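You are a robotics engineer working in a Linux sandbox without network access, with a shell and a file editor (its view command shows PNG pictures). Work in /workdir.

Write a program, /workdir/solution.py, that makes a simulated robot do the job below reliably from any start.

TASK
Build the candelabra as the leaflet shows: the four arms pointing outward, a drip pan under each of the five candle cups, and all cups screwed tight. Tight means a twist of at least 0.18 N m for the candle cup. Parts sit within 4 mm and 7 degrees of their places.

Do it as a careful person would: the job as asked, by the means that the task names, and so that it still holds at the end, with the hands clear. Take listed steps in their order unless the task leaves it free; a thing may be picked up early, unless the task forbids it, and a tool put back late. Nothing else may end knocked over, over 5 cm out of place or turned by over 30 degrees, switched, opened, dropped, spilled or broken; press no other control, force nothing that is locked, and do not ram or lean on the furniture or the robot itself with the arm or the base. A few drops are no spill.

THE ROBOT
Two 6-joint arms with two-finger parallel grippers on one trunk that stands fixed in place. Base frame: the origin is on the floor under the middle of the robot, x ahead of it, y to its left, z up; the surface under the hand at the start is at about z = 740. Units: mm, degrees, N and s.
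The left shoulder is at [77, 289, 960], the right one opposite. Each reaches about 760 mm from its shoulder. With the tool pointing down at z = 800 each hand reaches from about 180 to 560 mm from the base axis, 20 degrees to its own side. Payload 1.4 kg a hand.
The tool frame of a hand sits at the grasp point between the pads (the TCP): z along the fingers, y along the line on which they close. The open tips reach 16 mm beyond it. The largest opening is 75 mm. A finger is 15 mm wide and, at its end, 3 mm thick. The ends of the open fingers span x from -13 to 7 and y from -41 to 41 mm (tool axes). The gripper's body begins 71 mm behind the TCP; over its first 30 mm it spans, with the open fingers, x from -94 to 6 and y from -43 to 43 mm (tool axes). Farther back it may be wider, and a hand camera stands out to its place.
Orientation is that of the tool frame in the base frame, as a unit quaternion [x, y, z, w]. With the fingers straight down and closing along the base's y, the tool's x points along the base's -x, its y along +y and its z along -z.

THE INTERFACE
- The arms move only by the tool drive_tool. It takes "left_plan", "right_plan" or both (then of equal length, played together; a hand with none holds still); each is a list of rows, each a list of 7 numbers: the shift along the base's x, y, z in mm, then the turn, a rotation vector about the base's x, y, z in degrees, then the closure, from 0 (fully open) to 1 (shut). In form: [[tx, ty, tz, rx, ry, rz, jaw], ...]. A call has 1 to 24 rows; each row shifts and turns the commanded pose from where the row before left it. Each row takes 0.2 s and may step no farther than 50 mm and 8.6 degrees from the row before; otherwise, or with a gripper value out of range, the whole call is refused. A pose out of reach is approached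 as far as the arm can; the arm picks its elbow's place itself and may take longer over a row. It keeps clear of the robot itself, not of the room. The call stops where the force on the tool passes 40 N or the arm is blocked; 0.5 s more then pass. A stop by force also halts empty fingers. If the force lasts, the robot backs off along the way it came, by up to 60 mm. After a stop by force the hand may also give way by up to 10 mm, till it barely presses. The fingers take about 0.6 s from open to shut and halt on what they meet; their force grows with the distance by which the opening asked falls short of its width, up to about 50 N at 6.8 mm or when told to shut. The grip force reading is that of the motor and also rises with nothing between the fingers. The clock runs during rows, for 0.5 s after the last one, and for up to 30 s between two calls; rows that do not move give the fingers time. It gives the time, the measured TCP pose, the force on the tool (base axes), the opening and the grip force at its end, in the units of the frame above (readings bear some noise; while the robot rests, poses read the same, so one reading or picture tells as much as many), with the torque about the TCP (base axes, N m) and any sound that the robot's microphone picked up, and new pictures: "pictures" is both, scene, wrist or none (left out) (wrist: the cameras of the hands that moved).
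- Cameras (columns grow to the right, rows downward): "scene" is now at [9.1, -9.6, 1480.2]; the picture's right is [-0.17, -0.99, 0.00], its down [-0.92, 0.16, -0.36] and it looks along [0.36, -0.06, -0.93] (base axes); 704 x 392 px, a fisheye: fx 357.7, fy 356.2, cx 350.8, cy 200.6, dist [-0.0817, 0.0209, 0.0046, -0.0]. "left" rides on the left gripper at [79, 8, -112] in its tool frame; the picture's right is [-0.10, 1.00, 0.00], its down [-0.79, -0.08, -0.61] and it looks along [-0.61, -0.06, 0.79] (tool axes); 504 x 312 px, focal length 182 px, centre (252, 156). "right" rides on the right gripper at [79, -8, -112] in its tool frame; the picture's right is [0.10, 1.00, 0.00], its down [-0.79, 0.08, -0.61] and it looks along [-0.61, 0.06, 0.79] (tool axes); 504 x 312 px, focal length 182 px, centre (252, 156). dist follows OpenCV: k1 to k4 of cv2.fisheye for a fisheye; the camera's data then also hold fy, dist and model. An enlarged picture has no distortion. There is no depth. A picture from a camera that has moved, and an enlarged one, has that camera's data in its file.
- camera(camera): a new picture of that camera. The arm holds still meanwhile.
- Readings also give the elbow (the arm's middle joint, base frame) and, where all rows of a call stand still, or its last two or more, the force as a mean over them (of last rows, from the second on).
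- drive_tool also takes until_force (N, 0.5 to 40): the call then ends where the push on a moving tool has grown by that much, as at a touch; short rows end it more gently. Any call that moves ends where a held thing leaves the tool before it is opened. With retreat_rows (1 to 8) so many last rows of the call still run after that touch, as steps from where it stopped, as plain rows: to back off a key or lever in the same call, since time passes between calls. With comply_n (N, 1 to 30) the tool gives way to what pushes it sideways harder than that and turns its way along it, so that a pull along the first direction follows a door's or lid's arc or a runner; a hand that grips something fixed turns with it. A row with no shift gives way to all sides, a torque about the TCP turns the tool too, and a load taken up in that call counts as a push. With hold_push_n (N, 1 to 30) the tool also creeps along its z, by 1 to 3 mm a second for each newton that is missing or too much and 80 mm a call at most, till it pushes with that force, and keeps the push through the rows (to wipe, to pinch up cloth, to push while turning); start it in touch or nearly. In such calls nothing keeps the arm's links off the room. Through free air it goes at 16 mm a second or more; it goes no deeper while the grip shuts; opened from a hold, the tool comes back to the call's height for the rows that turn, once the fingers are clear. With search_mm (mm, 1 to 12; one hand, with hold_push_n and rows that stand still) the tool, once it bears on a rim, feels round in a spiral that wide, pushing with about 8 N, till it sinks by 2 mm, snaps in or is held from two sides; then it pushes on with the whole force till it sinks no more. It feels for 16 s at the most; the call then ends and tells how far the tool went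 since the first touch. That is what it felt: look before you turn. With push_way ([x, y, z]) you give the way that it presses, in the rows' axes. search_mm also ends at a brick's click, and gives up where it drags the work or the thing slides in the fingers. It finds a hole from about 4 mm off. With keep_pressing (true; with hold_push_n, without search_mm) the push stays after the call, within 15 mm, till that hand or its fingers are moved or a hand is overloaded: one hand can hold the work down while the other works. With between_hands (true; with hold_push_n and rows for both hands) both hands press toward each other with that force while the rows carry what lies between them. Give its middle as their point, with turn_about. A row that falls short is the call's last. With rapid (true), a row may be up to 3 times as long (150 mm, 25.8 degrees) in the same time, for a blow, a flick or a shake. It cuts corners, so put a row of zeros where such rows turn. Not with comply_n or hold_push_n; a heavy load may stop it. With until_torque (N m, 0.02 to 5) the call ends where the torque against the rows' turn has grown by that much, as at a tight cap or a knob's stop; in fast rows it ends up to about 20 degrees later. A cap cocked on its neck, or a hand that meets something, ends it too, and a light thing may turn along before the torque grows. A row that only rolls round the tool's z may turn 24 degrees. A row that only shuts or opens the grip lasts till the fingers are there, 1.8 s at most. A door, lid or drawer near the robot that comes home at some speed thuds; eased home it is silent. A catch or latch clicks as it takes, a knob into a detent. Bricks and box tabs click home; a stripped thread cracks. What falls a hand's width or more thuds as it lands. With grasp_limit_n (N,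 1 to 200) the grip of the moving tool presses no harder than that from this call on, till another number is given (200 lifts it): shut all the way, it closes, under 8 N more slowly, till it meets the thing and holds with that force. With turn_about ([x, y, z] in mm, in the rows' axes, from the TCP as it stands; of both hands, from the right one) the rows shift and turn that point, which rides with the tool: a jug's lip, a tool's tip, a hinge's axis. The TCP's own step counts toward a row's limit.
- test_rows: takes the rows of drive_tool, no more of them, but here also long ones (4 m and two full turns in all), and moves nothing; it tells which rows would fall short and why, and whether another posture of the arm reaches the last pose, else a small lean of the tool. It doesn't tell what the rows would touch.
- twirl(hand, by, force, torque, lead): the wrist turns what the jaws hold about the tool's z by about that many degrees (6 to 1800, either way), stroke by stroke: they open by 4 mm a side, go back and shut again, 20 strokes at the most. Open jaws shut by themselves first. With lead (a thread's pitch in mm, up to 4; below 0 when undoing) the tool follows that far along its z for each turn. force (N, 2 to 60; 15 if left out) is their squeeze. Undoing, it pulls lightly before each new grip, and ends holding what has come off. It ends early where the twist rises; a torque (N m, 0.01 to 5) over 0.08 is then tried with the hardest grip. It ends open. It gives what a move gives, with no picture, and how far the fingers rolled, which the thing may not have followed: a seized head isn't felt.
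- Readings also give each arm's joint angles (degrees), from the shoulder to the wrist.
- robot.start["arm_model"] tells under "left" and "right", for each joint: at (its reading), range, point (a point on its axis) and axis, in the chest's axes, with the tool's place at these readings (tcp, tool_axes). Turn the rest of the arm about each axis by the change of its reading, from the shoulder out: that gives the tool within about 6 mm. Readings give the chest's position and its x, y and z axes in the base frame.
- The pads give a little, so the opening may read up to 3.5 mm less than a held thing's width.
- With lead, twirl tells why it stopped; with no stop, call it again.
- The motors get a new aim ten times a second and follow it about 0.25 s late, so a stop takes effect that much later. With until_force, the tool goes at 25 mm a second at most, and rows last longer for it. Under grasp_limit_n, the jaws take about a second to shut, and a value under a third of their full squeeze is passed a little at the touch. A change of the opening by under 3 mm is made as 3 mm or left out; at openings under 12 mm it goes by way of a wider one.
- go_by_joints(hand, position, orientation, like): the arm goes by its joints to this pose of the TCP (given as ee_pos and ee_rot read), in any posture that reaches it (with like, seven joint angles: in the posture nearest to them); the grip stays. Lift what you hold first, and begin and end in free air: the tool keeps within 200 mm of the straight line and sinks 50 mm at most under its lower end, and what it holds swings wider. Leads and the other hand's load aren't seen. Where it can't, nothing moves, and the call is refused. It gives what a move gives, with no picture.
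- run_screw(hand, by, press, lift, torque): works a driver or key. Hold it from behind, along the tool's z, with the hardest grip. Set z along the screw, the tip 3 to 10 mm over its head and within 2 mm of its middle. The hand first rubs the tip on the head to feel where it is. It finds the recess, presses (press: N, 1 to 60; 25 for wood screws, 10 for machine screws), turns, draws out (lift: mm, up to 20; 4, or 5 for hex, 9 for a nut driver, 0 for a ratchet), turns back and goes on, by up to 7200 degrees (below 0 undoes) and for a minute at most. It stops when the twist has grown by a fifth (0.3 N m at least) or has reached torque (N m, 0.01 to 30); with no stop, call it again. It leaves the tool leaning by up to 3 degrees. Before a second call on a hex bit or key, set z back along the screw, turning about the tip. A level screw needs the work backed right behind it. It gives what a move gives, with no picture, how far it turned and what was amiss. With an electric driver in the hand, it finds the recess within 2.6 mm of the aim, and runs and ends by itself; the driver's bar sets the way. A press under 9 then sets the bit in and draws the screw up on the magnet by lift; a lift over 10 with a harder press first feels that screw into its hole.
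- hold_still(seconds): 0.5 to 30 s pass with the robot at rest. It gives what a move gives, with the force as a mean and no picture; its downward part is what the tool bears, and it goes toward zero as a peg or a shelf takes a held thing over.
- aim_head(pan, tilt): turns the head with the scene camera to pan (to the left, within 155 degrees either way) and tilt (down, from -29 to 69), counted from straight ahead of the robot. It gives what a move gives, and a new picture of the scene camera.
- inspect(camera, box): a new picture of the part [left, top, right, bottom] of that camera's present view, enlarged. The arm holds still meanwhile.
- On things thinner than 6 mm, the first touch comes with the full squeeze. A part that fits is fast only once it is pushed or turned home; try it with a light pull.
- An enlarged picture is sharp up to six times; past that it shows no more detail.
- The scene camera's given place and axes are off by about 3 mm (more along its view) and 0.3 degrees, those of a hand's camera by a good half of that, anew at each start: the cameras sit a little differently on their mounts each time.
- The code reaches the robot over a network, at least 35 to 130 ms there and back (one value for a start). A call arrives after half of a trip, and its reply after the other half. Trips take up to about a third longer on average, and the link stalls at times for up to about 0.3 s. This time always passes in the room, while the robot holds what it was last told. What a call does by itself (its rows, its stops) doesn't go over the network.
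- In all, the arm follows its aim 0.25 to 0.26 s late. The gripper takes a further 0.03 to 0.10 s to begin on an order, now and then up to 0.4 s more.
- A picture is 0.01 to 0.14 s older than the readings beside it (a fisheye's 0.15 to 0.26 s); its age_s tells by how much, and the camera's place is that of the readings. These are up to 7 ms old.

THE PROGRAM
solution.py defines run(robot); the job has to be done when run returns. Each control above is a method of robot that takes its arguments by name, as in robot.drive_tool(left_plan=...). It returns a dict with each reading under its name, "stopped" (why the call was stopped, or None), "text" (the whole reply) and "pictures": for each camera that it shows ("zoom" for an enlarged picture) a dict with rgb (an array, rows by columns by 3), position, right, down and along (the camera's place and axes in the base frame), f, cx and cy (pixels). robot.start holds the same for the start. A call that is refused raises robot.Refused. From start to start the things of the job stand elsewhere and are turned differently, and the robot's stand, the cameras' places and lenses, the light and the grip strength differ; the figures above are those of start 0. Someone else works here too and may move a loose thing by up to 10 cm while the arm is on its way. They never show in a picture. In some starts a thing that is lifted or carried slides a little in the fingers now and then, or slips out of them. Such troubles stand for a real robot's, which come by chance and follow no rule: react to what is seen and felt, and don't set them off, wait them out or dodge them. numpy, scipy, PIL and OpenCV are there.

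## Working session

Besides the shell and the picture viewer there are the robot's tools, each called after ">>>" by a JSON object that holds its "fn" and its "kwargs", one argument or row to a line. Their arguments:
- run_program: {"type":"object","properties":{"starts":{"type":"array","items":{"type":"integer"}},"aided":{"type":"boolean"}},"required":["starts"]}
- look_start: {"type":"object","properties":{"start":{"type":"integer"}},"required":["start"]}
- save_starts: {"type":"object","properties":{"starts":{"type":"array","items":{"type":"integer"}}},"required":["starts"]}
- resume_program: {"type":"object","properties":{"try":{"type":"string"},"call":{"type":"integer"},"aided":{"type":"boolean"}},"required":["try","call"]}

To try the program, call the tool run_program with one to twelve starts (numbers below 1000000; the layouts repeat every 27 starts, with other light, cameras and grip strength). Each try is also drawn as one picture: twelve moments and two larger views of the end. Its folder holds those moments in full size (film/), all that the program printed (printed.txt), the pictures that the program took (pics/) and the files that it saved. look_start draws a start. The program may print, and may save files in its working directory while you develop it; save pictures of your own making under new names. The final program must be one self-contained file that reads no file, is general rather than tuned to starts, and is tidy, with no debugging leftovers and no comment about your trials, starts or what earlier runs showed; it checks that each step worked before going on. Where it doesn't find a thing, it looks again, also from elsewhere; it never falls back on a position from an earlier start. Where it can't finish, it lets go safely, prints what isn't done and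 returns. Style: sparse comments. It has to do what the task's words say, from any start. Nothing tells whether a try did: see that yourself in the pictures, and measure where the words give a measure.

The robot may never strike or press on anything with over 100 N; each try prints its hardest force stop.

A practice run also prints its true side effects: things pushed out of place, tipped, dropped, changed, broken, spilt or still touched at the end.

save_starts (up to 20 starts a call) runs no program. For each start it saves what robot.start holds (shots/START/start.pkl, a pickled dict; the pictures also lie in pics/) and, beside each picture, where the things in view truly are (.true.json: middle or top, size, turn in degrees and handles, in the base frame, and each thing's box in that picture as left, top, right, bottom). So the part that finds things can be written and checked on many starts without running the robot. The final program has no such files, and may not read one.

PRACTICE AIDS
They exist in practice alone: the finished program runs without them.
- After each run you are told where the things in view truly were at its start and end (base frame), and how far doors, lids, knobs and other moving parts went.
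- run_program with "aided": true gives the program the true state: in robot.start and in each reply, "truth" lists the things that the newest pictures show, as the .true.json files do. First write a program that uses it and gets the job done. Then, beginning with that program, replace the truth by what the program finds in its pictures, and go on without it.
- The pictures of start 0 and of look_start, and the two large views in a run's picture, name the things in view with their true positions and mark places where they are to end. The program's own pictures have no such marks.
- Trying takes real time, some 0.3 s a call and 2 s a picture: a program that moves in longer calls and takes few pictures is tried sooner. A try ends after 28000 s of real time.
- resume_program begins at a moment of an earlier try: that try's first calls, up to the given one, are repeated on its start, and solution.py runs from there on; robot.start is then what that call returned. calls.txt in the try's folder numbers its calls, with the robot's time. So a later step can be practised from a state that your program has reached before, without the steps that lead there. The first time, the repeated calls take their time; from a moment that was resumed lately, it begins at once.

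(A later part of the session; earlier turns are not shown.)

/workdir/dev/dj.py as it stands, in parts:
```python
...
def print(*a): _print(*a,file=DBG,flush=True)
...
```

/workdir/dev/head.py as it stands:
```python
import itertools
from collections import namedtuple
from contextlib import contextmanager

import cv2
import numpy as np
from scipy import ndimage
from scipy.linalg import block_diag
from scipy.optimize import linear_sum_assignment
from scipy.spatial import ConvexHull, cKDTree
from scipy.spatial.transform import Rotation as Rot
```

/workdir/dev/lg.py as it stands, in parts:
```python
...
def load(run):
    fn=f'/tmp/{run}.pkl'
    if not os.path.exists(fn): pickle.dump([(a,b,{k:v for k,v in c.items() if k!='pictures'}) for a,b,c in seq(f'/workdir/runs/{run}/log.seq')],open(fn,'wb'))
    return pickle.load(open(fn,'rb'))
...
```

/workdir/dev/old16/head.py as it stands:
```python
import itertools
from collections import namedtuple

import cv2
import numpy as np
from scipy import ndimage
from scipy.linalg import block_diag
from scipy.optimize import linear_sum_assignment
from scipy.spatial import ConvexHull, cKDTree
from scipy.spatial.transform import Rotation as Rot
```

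```bash
cd /workdir; ls shots | tr '\n' ' '; python3 - <<'E'
import json,glob,numpy as np
for n in range(20):
    T={}
    for f in glob.glob(f'shots/{n}/pics/*.true.json'):
        d=json.load(open(f)); d=d if isinstance(d,list) else d.get('things',d)
        for t in d: T[(t['name'],*t['centre'])]=t
    R=sorted(((min(np.hypot(t['centre'][0]-78,t['centre'][1]-s*291) for s in (1,-1)),t['name'].split()[-1],t['centre'][:2]) for t in T.values()),reverse=True)
    print(n,len(T),[(round(a),b,int(c[0]),int(c[1])) for a,b,c in R[:3]],'foot',[t['centre'][:2] for t in T.values() if 'foot' in t['name']],'odd',[(t['name'].split()[-1],t['tilt'],t['centre'][2]) for t in T.values() if t['tilt']>3 or 'arm' == t['name'].split()[-1] and t['centre'][2]>768])
E
```

```text
0 1 10 11 12 13 14 15 16 17 18 19 2 3 4 5 6 7 8 9 0 16 [(590, 'cup', 600, 16), (537, 'hub', 615, 312), (507, 'foot', 499, 8)] foot [[499.0, 8.0]] odd []
1 16 [(546, 'arm', 623, 329), (503, 'foot', 505, 25), (487, 'stem', 538, 130)] foot [[505.0, 25.0]] odd []
2 16 [(549, 'hub', 596, 473), (496, 'cup', 495, -23), (456, 'neck', 531, 339)] foot [[477.0, 168.0]] odd []
3 16 [(586, 'hub', 659, 371), (469, 'cup', 525, -149), (460, 'pan', 460, -34)] foot [[481.0, 72.0]] odd [('arm', 0, 772.0)]
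4 16 [(525, 'pan', 587, -421), (506, 'stem', 584, 302), (470, 'hub', 536, 185)] foot [[460.0, -115.0]] odd []
5 16 [(525, 'hub', 536, 548), (506, 'stem', 435, 650), (444, 'pan', 448, -45)] foot [[427.0, 188.0]] odd []
6 16 [(552, 'hub', 603, 463), (498, 'arm', 528, -78), (475, 'foot', 501, 74)] foot [[501.0, 74.0]] odd []
7 16 [(634, 'arm', 670, 65), (615, 'foot', 645, -52), (601, 'pan', 670, -188)] foot [[645.0, -52.0]] odd []
8 16 [(606, 'stem', 646, -81), (574, 'arm', 639, 168), (568, 'neck', 644, 334)] foot [[541.0, 99.0]] odd []
9 16 [(615, 'hub', 672, 452), (560, 'pan', 593, 72), (513, 'bead', 580, 184)] foot [[489.0, 32.0]] odd [('arm', 88, 747.0), ('arm', 1, 773.0)]
10 16 [(659, 'hub', 737, 297), (598, 'cup', 626, 52), (569, 'stem', 633, 166)] foot [[546.0, -128.0]] odd []
11 16 [(668, 'hub', 736, 178), (606, 'stem', 648, -85), (583, 'arm', 591, -14)] foot [[504.0, -164.0]] odd []
12 16 [(494, 'bead', 526, 83), (485, 'arm', 497, 535), (483, 'pan', 558, -233)] foot [[480.0, 201.0]] odd [('arm', 0, 773.0)]
13 16 [(608, 'arm', 671, 159), (565, 'cup', 607, -490), (498, 'arm', 531, 84)] foot [[471.0, -73.0]] odd []
14 16 [(559, 'arm', 606, 474), (518, 'pan', 596, -274), (486, 'arm', 564, 279)] foot [[532.0, 134.0]] odd []
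15 16 [(652, 'bead', 730, 275), (621, 'arm', 650, 50), (600, 'pan', 678, -272)] foot [[510.0, 75.0]] odd [('arm', 0, 772.0)]
16 16 [(539, 'foot', 551, 33), (536, 'arm', 572, 498), (533, 'arm', 608, 345)] foot [[551.0, 33.0]] odd []
17 16 [(626, 'hub', 642, -19), (579, 'stem', 627, 106), (530, 'foot', 531, -15)] foot [[531.0, -15.0]] odd []
18 16 [(564, 'hub', 636, 372), (558, 'bead', 599, 91), (543, 'cup', 573, -69)] foot [[467.0, 30.0]] odd [('arm', 1, 773.0)]
19 16 [(634, 'pan', 712, -300), (618, 'arm', 696, 289), (586, 'foot', 592, -10)] foot [[592.0, -10.0]] odd []
```

```bash
cd /workdir/dev; ls -la; cat mk.sh; wc -l head.py kin.py shapes.py vision.py parts.py world.py hand.py finder.py plans.py bench.py job.py dj.py rec.py mock.py
```

```text
total 340
drwxr-xr-x 4 agent agent  4096 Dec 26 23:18 .
drwxr-xr-x 7 agent agent  4096 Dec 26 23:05 ..
-rw-r--r-- 1 agent agent   368 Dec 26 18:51 F.npy
-rw-r--r-- 1 agent agent  2733 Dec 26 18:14 an1.py
-rw-r--r-- 1 agent agent   744 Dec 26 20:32 an10.py
-rw-r--r-- 1 agent agent  1263 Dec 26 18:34 an2.py
-rw-r--r-- 1 agent agent  1109 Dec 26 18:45 an3.py
-rw-r--r-- 1 agent agent  6097 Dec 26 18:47 an4.py
-rw-r--r-- 1 agent agent  1341 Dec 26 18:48 an5.py
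-rw-r--r-- 1 agent agent  2804 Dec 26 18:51 an6.py
-rw-r--r-- 1 agent agent  1058 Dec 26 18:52 an7.py
-rw-r--r-- 1 agent agent  2257 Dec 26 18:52 an8.py
-rw-r--r-- 1 agent agent  1092 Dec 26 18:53 an9.py
-rw-r--r-- 1 agent agent  3315 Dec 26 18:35 base.py
-rw-r--r-- 1 agent agent 16551 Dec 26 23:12 bench.py
-rw-r--r-- 1 agent agent   395 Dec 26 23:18 d7.py
-rw-r--r-- 1 agent agent   623 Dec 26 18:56 dbg.py
-rw-r--r-- 1 agent agent  1951 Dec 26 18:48 dims.json
-rw-r--r-- 1 agent agent  2003 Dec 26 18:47 dims0.py
-rw-r--r-- 1 agent agent  1951 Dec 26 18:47 dims_new.json
-rw-r--r-- 1 agent agent  3552 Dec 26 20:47 dj.py
-rw-r--r-- 1 agent agent  1099 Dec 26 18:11 e1.py
-rw-r--r-- 1 agent agent  1705 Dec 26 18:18 e2.py
-rw-r--r-- 1 agent agent  1601 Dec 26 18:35 e3.py
-rw-r--r-- 1 agent agent  9983 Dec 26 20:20 finder.py
-rw-r--r-- 1 agent agent 10172 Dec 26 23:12 hand.py
-rw-r--r-- 1 agent agent   331 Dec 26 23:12 head.py
-rw-r--r-- 1 agent agent 20964 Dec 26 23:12 job.py
-rw-r--r-- 1 agent agent  4041 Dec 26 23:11 kin.py
-rw-r--r-- 1 agent agent   921 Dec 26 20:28 lay.py
-rw-r--r-- 1 agent agent   440 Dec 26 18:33 ld.py
-rw-r--r-- 1 agent agent   804 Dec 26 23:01 lg.py
-rwxr-xr-x 1 agent agent   268 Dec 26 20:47 mk.sh
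-rw-r--r-- 1 agent agent  4430 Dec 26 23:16 mock.py
drwxr-xr-x 2 agent agent  4096 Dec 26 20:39 old
drwxr-xr-x 2 agent agent  4096 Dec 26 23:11 old16
-rw-r--r-- 1 agent agent  2942 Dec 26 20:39 parts.py
-rw-r--r-- 1 agent agent  6541 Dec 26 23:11 plans.py
-rw-r--r-- 1 agent agent  1025 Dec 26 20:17 pv.py
-rw-r--r-- 1 agent agent  2171 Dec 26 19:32 rec.py
-rw-r--r-- 1 agent agent  4953 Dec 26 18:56 shapes.py
-rw-r--r-- 1 agent agent 39595 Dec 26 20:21 sight.pkl
-rw-r--r-- 1 agent agent  1206 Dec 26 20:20 t.py
-rw-r--r-- 1 agent agent   611 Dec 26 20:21 t2.py
-rw-r--r-- 1 agent agent   535 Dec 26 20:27 t3.py
-rw-r--r-- 1 agent agent  8594 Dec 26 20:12 vision.py
-rw-r--r-- 1 agent agent  5807 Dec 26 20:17 world.py
-rw-r--r-- 1 agent agent  4675 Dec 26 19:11 x1.py
-rw-r--r-- 1 agent agent   831 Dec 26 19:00 x2.py
-rw-r--r-- 1 agent agent   690 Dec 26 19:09 x3.py
-rw-r--r-- 1 agent agent  1696 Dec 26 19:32 x4.py
-rw-r--r-- 1 agent agent  1590 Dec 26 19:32 x5.py
-rw-r--r-- 1 agent agent  2359 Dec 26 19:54 x6.py
-rw-r--r-- 1 agent agent   880 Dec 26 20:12 x7.py
-rw-r--r-- 1 agent agent   816 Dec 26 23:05 x8.py
#!/bin/bash
cd /workdir/dev; cat head.py kin.py shapes.py > ../solution.py; printf '\n\n' >> ../solution.py; cat vision.py parts.py world.py hand.py finder.py plans.py bench.py job.py "$@" >> ../solution.py; python3 -m py_compile ../solution.py; rm -rf ../__pycache__
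    12 head.py
   106 kin.py
   101 shapes.py
   174 vision.py
    44 parts.py
   133 world.py
   227 hand.py
   181 finder.py
   139 plans.py
   310 bench.py
   409 job.py
    53 dj.py
    38 rec.py
    72 mock.py
  1999 total
```

```bash
cd /workdir/dev; cat head.py kin.py parts.py
```

```text
import itertools
from collections import namedtuple
from contextlib import contextmanager

import cv2
import numpy as np
from scipy import ndimage
from scipy.linalg import block_diag
from scipy.optimize import linear_sum_assignment
from scipy.spatial import ConvexHull, cKDTree
from scipy.spatial.transform import Rotation as Rot

UP = np.array([0.0, 0.0, 1.0])
JOINTS = [0, 1, 3, 4, 5, 6]


def rot(v):
    """Rotation matrix of a rotation vector in radians."""
    a = float(np.sqrt(v[0] * v[0] + v[1] * v[1] + v[2] * v[2]))
    if a < 1e-12:
        return np.eye(3)
    x, y, z = v[0] / a, v[1] / a, v[2] / a
    k = np.array([[0, -z, y], [z, 0, -x], [-y, x, 0]])
    return np.eye(3) + np.sin(a) * k + (1 - np.cos(a)) * k @ k


def rotvec(m):
    return Rot.from_matrix(m).as_rotvec()


def rz(deg):
    return rot([0, 0, np.radians(deg)])


def ry(deg):
    return rot([0, np.radians(deg), 0])


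def pose(r, p):
    t = np.eye(4)
    t[:3, :3] = r
    t[:3, 3] = p
    return t


def inv(t):
    return pose(t[:3, :3].T, -t[:3, :3].T @ t[:3, 3])


def tool_rot(heading, lean):
    """Fingers down, leaning forward by lean, with the hand camera behind them along heading."""
    return rz(heading) @ ry(180 - lean)


def bearing(v):
    return np.degrees(np.arctan2(v[..., 1], v[..., 0]))


def wrapped(deg):
    return (deg + 180) % 360 - 180


class Chain:
    """An arm: a yaw joint, three pitch joints, a side joint and a roll joint."""

    def __init__(self, model, chest):
        self.at = np.array(model["at"])[JOINTS]
        self.range = np.array(model["range"])[JOINTS]
        self.point = np.array(model["point"])[JOINTS] + chest
        axis = np.array(model["axis"])[JOINTS]
        self.axis = axis / np.linalg.norm(axis, axis=1, keepdims=True)
        u, _, vt = np.linalg.svd(np.array(model["tool_axes"]).T)
        self.tool = pose(u @ vt, np.array(model["tcp"]) + chest)
        wrist = self.point[5] + self.axis[5] * (self.axis[5] @ (self.point[4] - self.point[5]))
        self.wrist = (wrist - self.tool[:3, 3]) @ self.tool[:3, :3]
        out = np.cross(self.axis[1], UP)
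        self.links = np.diff((np.vstack([self.point[:4], wrist]) @ (out + 1j * UP)))
        self.sense = np.sign([self.axis[0, 2], 1, 1, 1, np.cross(self.axis[4], self.tool[:3, 2]) @ self.axis[1],
                              self.axis[5] @ self.tool[:3, 2]])
        self.zero = self.angles(self.tool[None])[0]

    def forward(self, q):
        r, p = np.eye(3), np.zeros(3)
        points, axes = [], []
        for a, c, d in zip(self.axis, self.point, np.radians(q - self.at)):
            points.append(r @ c + p)
            axes.append(r @ a)
            s = rot(a * d)
            p = p + r @ (c - s @ c)
            r = r @ s
        return pose(r, p) @ self.tool, np.array(points), np.array(axes)

    def angles(self, goals):
        wrist = goals[:, :3, 3] + goals[:, :3, :3] @ self.wrist - self.point[0]
        yaw = np.arctan2(wrist[:, 1], wrist[:, 0])
        out = np.stack([np.cos(yaw), np.sin(yaw), 0 * yaw], 1)
        side, z = np.cross(UP, out), goals[:, :3, 2]
        plane = out + 1j * UP
        way = (z * plane).sum(1)
        reach = (wrist * plane).sum(1) - self.links[0] - abs(self.links[3]) * way / (abs(way) + 1e-9)
        a, b, c = abs(self.links[1]), abs(self.links[2]), abs(reach)
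        with np.errstate(invalid="ignore"):
            upper = np.angle(reach) + np.arccos((a * a + c * c - b * b) / (2 * a * c))
            bend = np.pi - np.arccos((a * a + b * b - c * c) / (2 * a * b))
        hinge = np.cross(side, z)
        roll = np.arctan2((hinge * goals[:, :3, 1]).sum(1), -(hinge * goals[:, :3, 0]).sum(1))
        return np.degrees(np.stack([yaw, -upper, bend, upper - bend - np.angle(way), np.arcsin((z * side).sum(1)), roll], 1))

    def solve(self, goals):
        """The joint angles for tool poses, whatever the joints' ranges; NaN where too far away."""
        middle = self.range.mean(1)
        q = middle + wrapped(self.at + self.sense * (self.angles(goals.reshape(-1, 4, 4)) - self.zero) - middle)
        return q.reshape(*goals.shape[:-2], 6)

    def room(self, q):
        """How many degrees the tightest joint has left."""
        low, high = self.range[:, 0] + [0, 0, 20, 0, 12, 0], self.range[:, 1] - [0, 0, 12, 0, 12, 0]
        return np.nan_to_num(np.minimum(q - low, high - q).min(-1), nan=-99)


PROFILES = {
    "foot": [(0, 0), (57.9, 0), (57.9, 4.5), (54.5, 7.4), (46.4, 14), (30, 18), (16.3, 23.4), (10.6, 28.1), (13, 29.1),
             (13.9, 34), (2.82, 34), (2.82, 178.6), (1.95, 180), (0, 180)],
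    "stem": [(4.5, 0), (12, 0), (12, 3), (8.4, 5.5), (14, 13.4), (15.2, 17.1), (14.6, 21), (13.6, 26.5), (8.5, 36.3),
             (8.8, 38), (10.9, 41.9), (11, 45), (3.3, 45), (3.3, 1.2), (4.5, 0)],
    "bead": [(4, 0), (10, 0), (16.2, 3.3), (17.5, 5.3), (17.5, 12.7), (16.2, 14.7), (10, 18), (3.3, 18), (3.3, 0.9), (4, 0)],
    "hub": [(3.3, 0), (22.7, 0), (22.9, 2.5), (23.15, 4.3), (23.15, 21.7), (22.9, 23.5), (22.7, 26), (3.3, 26), (3.3, 0)],
    "neck": [(4.5, 0), (19.5, 0), (19.5, 2.9), (9.5, 7.6), (9.2, 10.6), (11.1, 16.5), (10.7, 19), (7.1, 28.5), (9, 33),
             (9, 36), (3.3, 36), (3.3, 1), (4.5, 0)],
    "pan": [(4.5, 0), (13.5, 0), (22.9, 4), (24, 12.7), (22.1, 12.7), (20.7, 4.7), (3.4, 4.7), (3.4, 0.8), (4.5, 0)],
    "cup": [(0, 11), (3.2, 11), (3.2, 1.2), (4.1, 0), (9, 0), (9, 2.7), (8, 5.6), (12.9, 13.3), (13, 28.2), (14.3, 30.7),
            (14.5, 33), (10.7, 33), (10.1, 15.4), (0, 15.4)],
}
SOCKET, STUD = 14.4, 62.3
FINIAL = [(0, 0), (2.9, 0), (4.1, 4), (2.1, 9.1), (3, 16.8), (7.9, 25.9), (8, 33.8), (7, 36.4), (8.5, 40), (2.86, 40),
          (2.86, 50.5), (2, 52), (0, 52)]
SCROLL = [(9, 28), (16.9, 27.4), (22.4, 23.2), (29.4, 15.7), (39.2, 13.7), (47.6, 14.4), (57, 22.8)]
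CURL = [(18.4, 27.8), (26.2, 32.2), (33.5, 30.7), (37.2, 27), (36, 22.5), (33.2, 21.5)]
# Sections of a finger in tool axes: z, front x, back x, inner and outer y from the pad.
FINGER = np.array([(-66, 6.3, -93, 4.2, 26), (-51, 6.3, -82, 4.2, 23), (-39, 6.3, -59.3, 3.5, 18.4), (-24, 6.6, -44.4, 2.4, 11.3),
                   (-9, 6.2, -25.7, 0.5, 6.8), (7, 6.2, -12.1, 0, 4.2), (14.4, 6, -4.5, 0, 2.8), (16, 5, -3, 0, 2.5)])


def finger(side):
    rings = np.array([[(a, side * o, z), (b, side * o, z), (b, side * i, z), (a, side * i, z)] for z, a, b, i, o in FINGER[2:-1]])
    shape = Shape([np.concatenate([rings, rings[-1:].mean(1, keepdims=True).repeat(4, 1)])[:, ::side]], crease=60)
    shape.half[:] = 0
    return shape


def make_shapes():
    extra = {"bead": [lathe([(10.02, 17.9), (10, 18), (9, 18)])],
             "hub": [pocket(4.22, 4.22, 26, 3, SOCKET * i, SOCKET * j) for i, j in ((1, 0), (0, 1), (-1, 0), (0, -1))]}
    shapes = {kind: turned(profile, extra.get(kind, ())) for kind, profile in PROFILES.items()}
    peg = prism([(0, 0, 0), (2.9, 2.9, 0), (4, 4, 1.5), (4, 4, 24), (0, 0, 24)])
    shapes["arm"] = Shape([lathe(FINIAL, STUD, 32), peg, block(6.3, 4, 24, 31.4, 2.5), tube(SCROLL, 3.6), tube(CURL, 1.8, 12)])
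    shapes["rack"] = Shape([block(50, 80, 0, 18), *(pocket(37.5, 4.5, 18, 3, 0, y) for y in (-60, -20, 20, 60))])
    shapes["rack"].cloud = np.vstack([shapes["rack"].cloud, np.mgrid[-48:49:4, -78:79:4, 18:19].reshape(3, -1).T])
    return shapes


SHAPES = make_shapes()
```

```bash
cd /workdir/dev; cat world.py hand.py plans.py
```

```text
TABLE = 740.0


def lever(r, origin, pivot):
    """Takes a shift and turn given in the axes r about the origin to base axes about the pivot."""
    h = np.zeros((6, 6))
    h[:3, :3] = h[3:, 3:] = r
    h[:3, 3:] = np.cross(r.T, pivot - origin).T
    return h


class Belief:
    """One Gaussian over the errors in the poses of all hands, cameras and things."""

    def __init__(self):
        self.cov, self.bodies = np.zeros((0, 0)), []

    def add(self, body, cov):
        self.bodies.append(body)
        self.cov = block_diag(self.cov, cov)
        return slice(len(self.cov) - len(cov), len(self.cov))

    def fade(self, slot, keep, noise):
        self.cov[slot] *= keep
        self.cov[:, slot] *= keep
        self.cov[slot, slot] += noise

    def update(self, h, info, evidence):
        """Takes in a measurement of h @ errors, given in information form."""
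        gain = self.cov @ h.T @ np.linalg.inv(np.eye(6) + info @ h @ self.cov @ h.T)
        self.cov -= gain @ info @ h @ self.cov
        self.cov = (self.cov + self.cov.T) / 2
        change = gain @ evidence
        for body in self.bodies:
            body.correct(change[body.slot])


class Body:
    """Something with an uncertain pose relative to its parent, or to the base."""

    def __init__(self, belief, parent, local, cov, middle=(0, 0, 0)):
        self.belief, self.parent, self.local, self.middle = belief, parent, local, np.array(middle, float)
        self.slot = belief.add(self, cov)

    @property
    def pose(self):
        return self.parent.pose @ self.local if self.parent else self.local

    @property
    def centre(self):
        return apply(self.pose, self.middle)

    def put(self, parent, local, cov):
        self.parent, self.local = parent, local
        self.belief.fade(self.slot, 0, cov)

    def loosen(self, cov):
        self.belief.fade(self.slot, 1, cov)

    def twist(self, pivot):
        h = self.parent.twist(pivot) if self.parent else np.zeros((6, len(self.belief.cov)))
        h[:, self.slot] += lever(self.parent.pose[:3, :3] if self.parent else np.eye(3), self.centre, pivot)
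        return h

    def correct(self, x):
        self.local = shifted(x, apply(self.local, self.middle)) @ self.local


class Thing(Body):
    def __init__(self, belief, kind, local, cov):
        self.kind, self.shape, self.built = kind, SHAPES[kind], False
        super().__init__(belief, None, local, cov, self.shape.middle)

    @property
    def cloud(self):
        return apply(self.pose, self.shape.cloud)


class Camera(Body):
    def __init__(self, robot, belief, name, parent, local, cov):
        super().__init__(belief, parent, local, cov)
        self.robot, self.name, self.lens = robot, name, robot.start["pictures"][name]
        self.size = np.array(self.lens["rgb"].shape[1::-1])
        self.frame = self.size[[0, 0]] if name == "scene" else self.size

    def pixels(self, p):
        x, lens = apply(inv(self.pose), p), self.lens
        if lens.get("model") != "fisheye":
            return x[:, :2] / np.maximum(x[:, 2:], 1) * lens["f"] + [lens["cx"], lens["cy"]]
        r = np.hypot(x[:, :1], x[:, 1:2]) + 1e-9
        a = np.arctan2(r, x[:, 2:])
        a = a * np.polyval([*lens["dist"][::-1], 1], a * a)
        return x[:, :2] / r * a * [lens["f"], lens["fy"]] + [lens["cx"], lens["cy"]]

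    def enlarge(self, low, high):
        picture = self.robot.inspect(camera=self.name, box=np.round(np.r_[low, high]).astype(int).tolist())["pictures"]["zoom"]
        if self.name == "scene":
            self.parent.local = camera_pose(picture)
        return picture

    def view(self, points, margin):
        """An enlarged picture of the points with a margin in mm."""
        u = np.clip(self.pixels(points), 0, self.size)
        margin *= self.lens["f"] / np.linalg.norm(points.mean(0) - self.pose[:3, 3])
        least = self.frame[1] / 12
        aspect = self.frame / self.frame[1]
        half = np.minimum(aspect * max(((np.ptp(u, axis=0) / 2 + margin) / aspect).max(), least), self.size / 2)
        middle = np.clip((u.min(0) + u.max(0)) / 2, half, self.size - half)
        picture = self.enlarge(middle - half, middle + half)
        return View(picture["rgb"], self, picture["f"], picture["cx"], picture["cy"])

    def panorama(self, points, zoom):
        """One large picture of the points, pieced together from enlarged ones."""
        u, tile, f = np.clip(self.pixels(points), 0, self.size), self.frame / zoom, self.lens["f"] * zoom * 0.95
        low = np.minimum(u.min(0), self.size - tile)
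        high = np.maximum(u.max(0) - tile, low)
        corners = [np.linspace(a, b, int(np.ceil((b - a) / (0.9 * t))) + 1) for a, b, t in zip(low, high, tile)]
        tiles = [self.enlarge(c, c + tile) for c in map(np.array, itertools.product(*corners))]
        origins = [-np.array([t["cx"], t["cy"]]) * f / t["f"] for t in tiles]
        first = np.min(origins, 0)
        size = np.max([o + self.frame * f / t["f"] for o, t in zip(origins, tiles)], 0) - first
        canvas = np.zeros((int(size[1]), int(size[0]), 3), np.uint8)
        for origin, t in zip(origins, tiles):
            k = f / t["f"]
            warp = np.c_[k * np.eye(2), origin - first + (k - 1) / 2]
            layer = cv2.warpAffine(np.maximum(t["rgb"], 1), warp, canvas.shape[1::-1], flags=cv2.INTER_NEAREST)
            old, new = canvas[::4, ::4].reshape(-1, 3), layer[::4, ::4].reshape(-1, 3)
            shared = (np.minimum(old, new).min(1) > 8) & (np.maximum(old, new).max(1) < 180)
            gain = old[shared].mean(0) / new[shared].mean(0) if shared.sum() > 50 else np.ones(3)
            cv2.warpAffine(cv2.transform(t["rgb"], np.diag(gain)), warp, canvas.shape[1::-1], canvas, borderMode=cv2.BORDER_TRANSPARENT)
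        return View(canvas, self, f, *-first)


OPEN = 75.0
# With less bend in its elbow than this, an arm sways for a while after a move.
SWAYING = 44.0


def hull_planes(corners, count=12):
    planes = np.unique(np.round(ConvexHull(corners).equations, 4), axis=0)
    return planes[np.arange(count) % len(planes)]


def hand_pieces():
    """Convex pieces of the hand in tool axes: their corners, and the finger that each rides on."""
    pieces = []
    for side in (1, -1):
        for pair in ((0, 1), (1, 3), (3, 4), (4, 7)):
            pieces.append(([(x, side * y, z) for z, a, b, i, o in FINGER[list(pair)] for x in (a, b) for y in (i, o)], side))
    for x, y, z in [((-94, 6), 44, (-66, -92)), ((-94, -14), 31, (-92, -115)), ((-76, -13), 31, (-115, -200)),
                    ((-15, 79), 10, (-116, -136)), ((63, 95), 24, (-95, -130)), ((-100, 10), 50, (-200, -300))]:
        pieces.append((list(itertools.product(x, (-y, y), z)), 0))
    return np.array([p for p, _ in pieces], float), np.array([side for _, side in pieces])


CORNERS, RIDES = hand_pieces()
PLANES = np.array([hull_planes(c) for c in CORNERS])


def hand_planes(narrow, wide):
    """The pieces' faces, with the fingers swept between two openings."""
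    planes = PLANES.copy()
    slide = planes[..., 1] * RIDES[:, None] / 2
    planes[..., 3] -= np.maximum(slide * narrow, slide * wide)
    return planes


def hand_gaps(points, narrow, wide):
    """Roughly how far points in tool axes are from the hand, with more allowed for away from the tips."""
    planes = hand_planes(narrow, wide)
    return (planes[..., :3] @ points.T + planes[..., 3:]).max(1).min(0) + 0.03 * np.minimum(points[:, 2], 0)


def hand_gap(at, points, narrow, wide, most=8):
    points = apply(inv(at), points)
    near = (np.abs(points - [-2, 0, -142]) < np.array([104, max(56, wide / 2 + 28), 160]) + most).all(1)
    return hand_gaps(points[near], narrow, wide).min(initial=most)


def hand_shell():
    """Points round the open hand, where the other one must not come."""
    grid = np.mgrid[-160:160:18, -126:127:18, -300:70:18].reshape(3, -1).T
    return grid[np.abs(hand_gaps(grid, 0, OPEN) - 22) < 14]


SHELL = hand_shell()


def hand_corners(at, width):
    return apply(at, (CORNERS + RIDES[:, None, None] * [0, width / 2, 0]).reshape(-1, 3))


def crossed(planes, points, eye, margin):
    """Which rays from the points to the eye pass through one of the convex pieces."""
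    a = planes[..., :3] @ points.T + planes[..., 3:] - margin
    b = (planes[..., :3] @ eye + planes[..., 3] - margin)[..., None]
    t = a / np.where(a == b, 1e-9, a - b)
    enter = np.where(a > 0, np.where(b > 0, 2, t), 0).max(1)
    leave = np.where((a <= 0) & (b > 0), t, 1).min(1)
    return (enter < leave).any(0)


def row_between(a, b):
    return np.r_[b[:3, 3] - a[:3, 3], np.degrees(rotvec(b[:3, :3] @ a[:3, :3].T))]


def gap_between(a, b):
    return np.linalg.norm(row_between(a, b).reshape(2, 3), axis=1)


def moved(t, shift):
    t = t.copy()
    t[..., :3, 3] += shift
    return t


def raised(t, dz):
    return moved(t, dz * UP)


class Hand(Body):
    """An arm whose true pose is its reading plus joint offsets, sag and a passing rest."""

    REST = spread(1.2, 0.35)
    JITTER = spread(0.3, 0.12)

    def __init__(self, robot, belief, side):
        self.robot, self.side, self.sign = robot, side, 1 if side == "left" else -1
        self.chain = Chain(robot.start["arm_model"][side], np.array(robot.start["chest position"]))
        self.error, self.strain, self.opening, self.held, self.grasped = np.zeros(21), np.zeros(3), OPEN, None, 0
        self.belief, self.parent, self.middle = belief, None, np.zeros(3)
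        self.goal, self.spurned, self.found = np.eye(4), [], None
        self.slot = belief.add(self, block_diag(np.eye(6) * 1.8 ** 2, np.eye(6), np.eye(3) * 9, self.REST))
        self.rest = slice(self.slot.stop - 6, self.slot.stop)
        self.take(robot.start)
        mount = inv(self.read) @ camera_pose(robot.start["pictures"][side])
        self.camera = Camera(robot, belief, side, self, mount, spread([1.9, 1.2, 2.1], 0.2))

    def take(self, reply):
        side = self.side
        self.read = pose(Rot.from_quat(reply[side + "_ee_rot"]).as_matrix(), reply[side + "_ee_pos"])
        self.q = np.array(reply[side + "_joint angles"])[JOINTS]
        self.width = reply[side + "_gripper_width"]
        self.force, self.torque = np.array(reply[side + "_ft_force"]), np.array(reply[side + "_torque"])
        self.basis = self.error_basis(self.q)
        self.correct(0)

    def error_basis(self, q):
        t, points, axes = self.chain.forward(q)
        jac = np.radians(np.vstack([np.cross(axes, t[:3, 3] - points).T, axes.T]))
        load = np.cross(axes, apply(t, np.array([-35, 0, -110])) - points)[:, 2] / 300
        return np.hstack([jac, jac * load, np.eye(6)[:, :3], np.eye(6)])

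    def correct(self, x):
        self.error = self.error + x
        self.local = shifted(self.basis @ self.error, self.read[:3, 3]) @ self.read
        self.offsets = self.error[:6]

    def twist(self, pivot):
        h = np.zeros((6, len(self.belief.cov)))
        h[:, self.slot] = lever(np.eye(3), self.local[:3, 3], pivot) @ self.basis
        return h

    def reading_for(self, goal):
        q, x = self.joints_for(goal), self.basis @ self.error
        for _ in range(4):
            x = x if np.isnan(q).any() else self.error_basis(q) @ self.error
            reading = pose(rot(-x[3:]) @ goal[:3, :3], goal[:3, 3] - x[:3])
            q = self.chain.solve(reading)
        return reading

    def joints_for(self, goals):
        """Nearly the joint readings that put the hand at the goals."""
        return self.chain.solve(goals) - self.offsets

    def lifted(self, t, height, inward):
        """Joints for the way from a pose up to a height, drawn in toward the shoulder as far as it takes."""
        way, toward = [], (self.chain.point[0] - t[:3, 3]) * [1, 1, 0]
        for z in np.arange(height, t[2, 3] + 5, -45)[::-1]:
            shares = inward * (z == height) + np.arange(0, 0.4, 0.03)
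            q = self.joints_for(np.array([moved(t, share * toward + (z - t[2, 3]) * UP) for share in shares]))
            way += list(q[self.chain.room(q) > 0][:1])
        return way

    def covers(self, points, eye, own):
        back = inv(self.pose)
        planes = hand_planes(self.width, self.width)
        return crossed(planes[:9] if own else planes, apply(back, points), apply(back, eye), 0.6 if own else 3)

    def note(self, reply):
        before = self.read
        self.take(reply)
        mm, deg = gap_between(before, self.read)
        keep = np.exp(-(mm / 200) ** 2 - (deg / 45) ** 2)
        self.correct(np.r_[np.zeros(15), self.error[15:] * (keep - 1)])
        self.belief.fade(self.rest, keep, (1 - keep ** 2) * self.REST + min(1, mm / 10 + deg / 2) * self.JITTER)
        return reply

    def play(self, rows, **options):
        """Plays rows, each with an opening if it has seven numbers; tells whether they were cut short."""
        for i in range(0, len(rows), 24):
            plan, before = [], self.read[:3, 3]
            for row in rows[i:i + 24]:
                self.opening = row[6] if len(row) > 6 else self.opening
                plan.append([*map(float, row[:6]), float(np.clip(1 - self.opening / OPEN, 0, 1))])
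            reply = self.note(self.robot.drive_tool(**{self.side + "_plan": plan}, **options))
            if reply["stopped"] or "out of reach" in reply["text"]:
                self.strain = np.zeros(3)
                return True
            if self.q[2] < SWAYING and i + 24 >= len(rows):
                self.note(self.robot.hold_still(seconds=1 + (SWAYING - self.q[2]) / 8))
            self.strain = self.strain + np.sum(plan, 0)[:3] + before - self.read[:3, 3]
        return False

    def follow(self, readings, mm, deg, opening=None, **options):
        """Steps from the present reading through the given ones, so a steady sag is made up for."""
        rows, stops = [], np.array([self.read, *readings])
        elbow = np.nan_to_num(self.chain.solve(stops)[:, 2], nan=15)
        bends = np.abs(np.diff(np.minimum(elbow, SWAYING + 8)))
        for a, b, bend in zip(stops, readings, bends):
            count = int(np.ceil(max(*gap_between(a, b) / [mm, deg], bend / 1.5, 0.01)))
            rows += [row_between(a, b) / count] * count
        if opening:
            rows[len(rows) // 3] = np.r_[rows[len(rows) // 3], opening]
        return self.play(rows, **options)

    def move(self, *goals, mm=12, deg=4, **options):
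        return self.follow([self.reading_for(goal) for goal in goals], mm, deg, **options)

    def settle(self, goal, mm, deg=0.7, point=np.zeros(3)):
        """Corrects the pose till the point, in tool axes, is that near its place."""
        strain = self.strain
        for _ in range(4):
            near = np.linalg.norm((apply(goal, point) - apply(self.pose, point)) * [1, 1, 0.6]) < mm
            if near and gap_between(self.pose, goal)[1] < deg or np.linalg.norm(self.strain - strain) > 5:
                break
            self.move(goal, mm=8)
        return gap_between(self.pose, goal)[0] < mm + 3

    def relax(self, strain):
        """Takes back the part of the command that only pressed."""
        self.move(moved(self.pose, strain - self.strain))

    def lower(self, depth, push=3.5):
        """Goes down by the depth, or till the load rests on something with that push."""
        bottom, strain, bias = self.pose[2, 3] - depth, self.strain, self.force[2]
        if depth > 12:
            self.move(raised(self.pose, 7 - depth), mm=5, until_force=push + 6)
            strain = self.strain
        while self.pose[2, 3] > bottom + 0.7:
            lag, force = strain - self.strain, self.force[2] - bias
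            if lag[2] > 4 + push or lag[2] > 1.5 and (force > push or np.linalg.norm(lag[:2]) > 3):
                return self.relax(strain - [0, 0, 1])
            if self.play([np.r_[0, 0, -min(2.5, self.pose[2, 3] - bottom + 0.3), 0, 0, 0]]):
                break

    def grip(self, opening, **options):
        return self.play([np.r_[np.zeros(6), opening]] * 2, **options)


# Where the pads take a part: x and z on it, how far the tips go past that, its width there, and a cost.
GRIPS = {
    "foot": [(0, 112, 13, 5.6, 0), (0, 135, 13, 5.6, 3), (0, 160, 13, 5.6, 8)],
    "stem": [(0, 18, 10, 30.4, 0)], "bead": [(0, 11, 7, 35, 0)], "hub": [(0, 15, 10, 46.3, 0)],
    "neck": [(0, 16.5, 7, 22.2, 0)], "pan": [(0, 12, 7.5, 48, 0)], "cup": [(0, 25, 12, 29, 0)],
    "arm": [(32, 15, 9, 7.2, 0.5), (26, 18, 11, 7.2, 0), (39, 14, 8, 7.2, 1.5), (21, 23, 12, 7.2, 0), (STUD, 33, 8, 16, 7),
            (0, 17, 8, 8, 9)],
}
LEANS = {"foot": 38, "stem": 40, "bead": 32, "hub": 22, "arm": 22, "neck": 20, "pan": 15, "cup": 12}
TURNS = np.arange(0, 360, 10)
SPINS = np.array([pose(rz(turn), 0) for turn in TURNS])
ROD = 180.0

# A goal's ways are rows of poses that a part passes through, each beginning with its last.
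Goal = namedtuple("Goal", "ways costs")
Choice = namedtuple("Choice", "cost index opening")
Plan = namedtuple("Plan", "cost hand tool width opening index", defaults=[None] * 5)


def aligned(t, axis):
    """The pose turned the least so that its z lies along the axis."""
    c = np.cross(t[:3, 2], axis)
    size = np.linalg.norm(c) + 1e-9
    return pose(rot(c / size * np.arctan2(size, t[:3, 2] @ axis)) @ t[:3, :3], t[:3, 3])


def swung(t, about, deg):
    return about @ pose(rz(deg), 0) @ inv(about) @ t


def standoff(t, height=62):
    return moved(t, height * (UP - 0.6 * t[..., :3, 2] * [1, 1, 0]))


def approach(tools):
    return np.stack([standoff(tools, height) for height in (0, 20, 40, 62)], -3)


def levelled(shape, r):
    """A part resting at the origin, upright if it nearly is so."""
    t = aligned(pose(r, 0), UP) if r[2, 2] > 0.9 else pose(r, 0)
    return moved(t, -np.r_[apply(t, shape.middle)[:2], apply(t, shape.p)[:, 2].min()])


def grasp_pose(contact, past, across, lean):
    """The tool pose that closes along across, with the contact mid-pad and the tips that far below it."""
    c, s = np.cos(np.radians(lean)), np.sin(np.radians(lean))
    depth = (past - c - 4 * abs(s)) / (c + 0.35 * s)
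    x = np.cross(UP, across) / np.linalg.norm(across[:2])
    r = np.array([x, across, np.cross(x, across)]).T @ ry(-lean)
    return pose(r, contact - r @ [1 - 0.35 * depth, 0, 15 - depth]) if depth > 2.5 else None


def grasps(thing):
    """Ways to take a thing, cheapest first: a cost, tool poses alike but for a turn about its axis, and a width."""
    t, cloud, found = thing.pose, thing.cloud, []
    standing = abs(t[2, 2]) > 0.8
    spins = t @ SPINS @ inv(t) if standing and thing.shape.round else np.eye(4)[None]
    for x, z, past, width, cost in GRIPS[thing.kind]:
        across = t[:3, int(0 < x < STUD or thing.shape.round)] if standing or not thing.shape.round else np.cross(t[:3, 2], UP)
        across = across / np.linalg.norm(across)
        if abs(across[2]) > 0.6:
            continue
        for side, lean, (depth, extra) in itertools.product((1, -1)[:1 + (len(spins) == 1)], range(-40, 56, 5),
                                                            ((past, 0), (6.4, 3), (4.5, 7))):
            tool = grasp_pose(apply(t, np.array([x, 0, z])), depth, side * across, lean)
            if tool is not None and lean >= -15 - 25 * (not standing) and hand_gap(tool, cloud, width, width) > -1.2:
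                awkward = abs(lean - LEANS[thing.kind]) / 6 if standing else abs(lean) / 20
                found.append((cost + extra + awkward, spins @ tool, width))
    return sorted(found, key=lambda g: g[0])


def clearance(at, points, narrow, wide, most=8):
    """How far the hand would be from the points and the table; only its tips may come close to that."""
    heights = hand_corners(at, wide)[:, 2] - TABLE
    tips, body = heights[:64].min(), heights[64:].min()
    return min(hand_gap(at, points, narrow, wide, most), 3 * tips - 5, tips + 4, body - 6)


def effort(hand, ways, spare=1.0):
    """How awkward the ways, each a row of tool poses, are for the joints; ways that failed count as such."""
    q = hand.joints_for(ways)
    room = hand.chain.room(q).min(1)
    costs = 0.6 * np.maximum(14 - room, 0) + np.maximum(SWAYING + 10 - q[:, 0, 2], 0) / 4 + np.abs(q[:, 0, 5]) / 40
    for t in hand.spurned:
        near = np.linalg.norm(ways[:, 0, :2, 3] - t[:2, 3], axis=1) < 50
        costs += 4 * (near & ((ways[:, 0, :3, :3] * t[:3, :3]).sum((1, 2)) > 2.9))
    return np.where(room > 4 * spare, costs, np.inf)


def cheapest(hand, ways, costs, points, width, loaded, bound=np.inf, spare=1.0):
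    """The way that best leaves room for the joints and the hand, and the opening for it."""
    best = Choice(bound, None, None)
    if np.min(costs) >= bound:
        return best
    costs = costs + effort(hand, ways, spare)
    for i in np.argsort(costs):
        if costs[i] >= best.cost:
            break
        for slack in (16, 10):
            gap = slack / 2
            for at in ways[i]:
                if gap > 1.5 * spare:
                    gap = min(gap, clearance(at, points, width + slack * (not loaded), width + slack))
            if gap > 1.5 * spare and costs[i] + 48 / gap - 6 < best.cost:
                best = Choice(costs[i] + 48 / gap - 6, i, width + slack)
            if gap >= 5:
                break
    return best


class Seat:
    """A part's place on another one; it begins to go on at the height entry."""

    def __init__(self, kind, parent, place, entry):
        self.kind, self.parent, self.place, self.entry, self.thing = kind, parent, place, entry, None

    @property
    def pose(self):
        return self.parent.pose @ self.place

    def offset(self, thing):
        """How far the thing is beside and above the seat, and its tilt."""
        t = inv(self.pose) @ thing.pose
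        return np.linalg.norm(t[:2, 3]), t[2, 3], np.degrees(np.arccos(min(t[2, 2], 1)))

    def goal(self):
        ways, costs = [], []
        for turn in [0] if self.kind == "arm" else TURNS:
            t = self.pose @ pose(rz(turn), 0)
            # A part on the rod may slide the last of its way; a cup gets its first turn.
            for drop in np.arange(0, np.clip(self.entry - 30, 1, 65), 8):
                ways.append([raised(t, h) for h in np.linspace(drop, self.entry + 30, 4)]
                            + [swung(t, t, deg) for deg in (-25, -50) if self.kind == "cup"])
                # The hub's sockets lie best on the diagonals.
                costs.append(drop / 8 + (self.kind == "hub") * abs(bearing(t[:3, 0]) % 90 - 45) / 6)
        return Goal(np.array(ways), np.array(costs))
```

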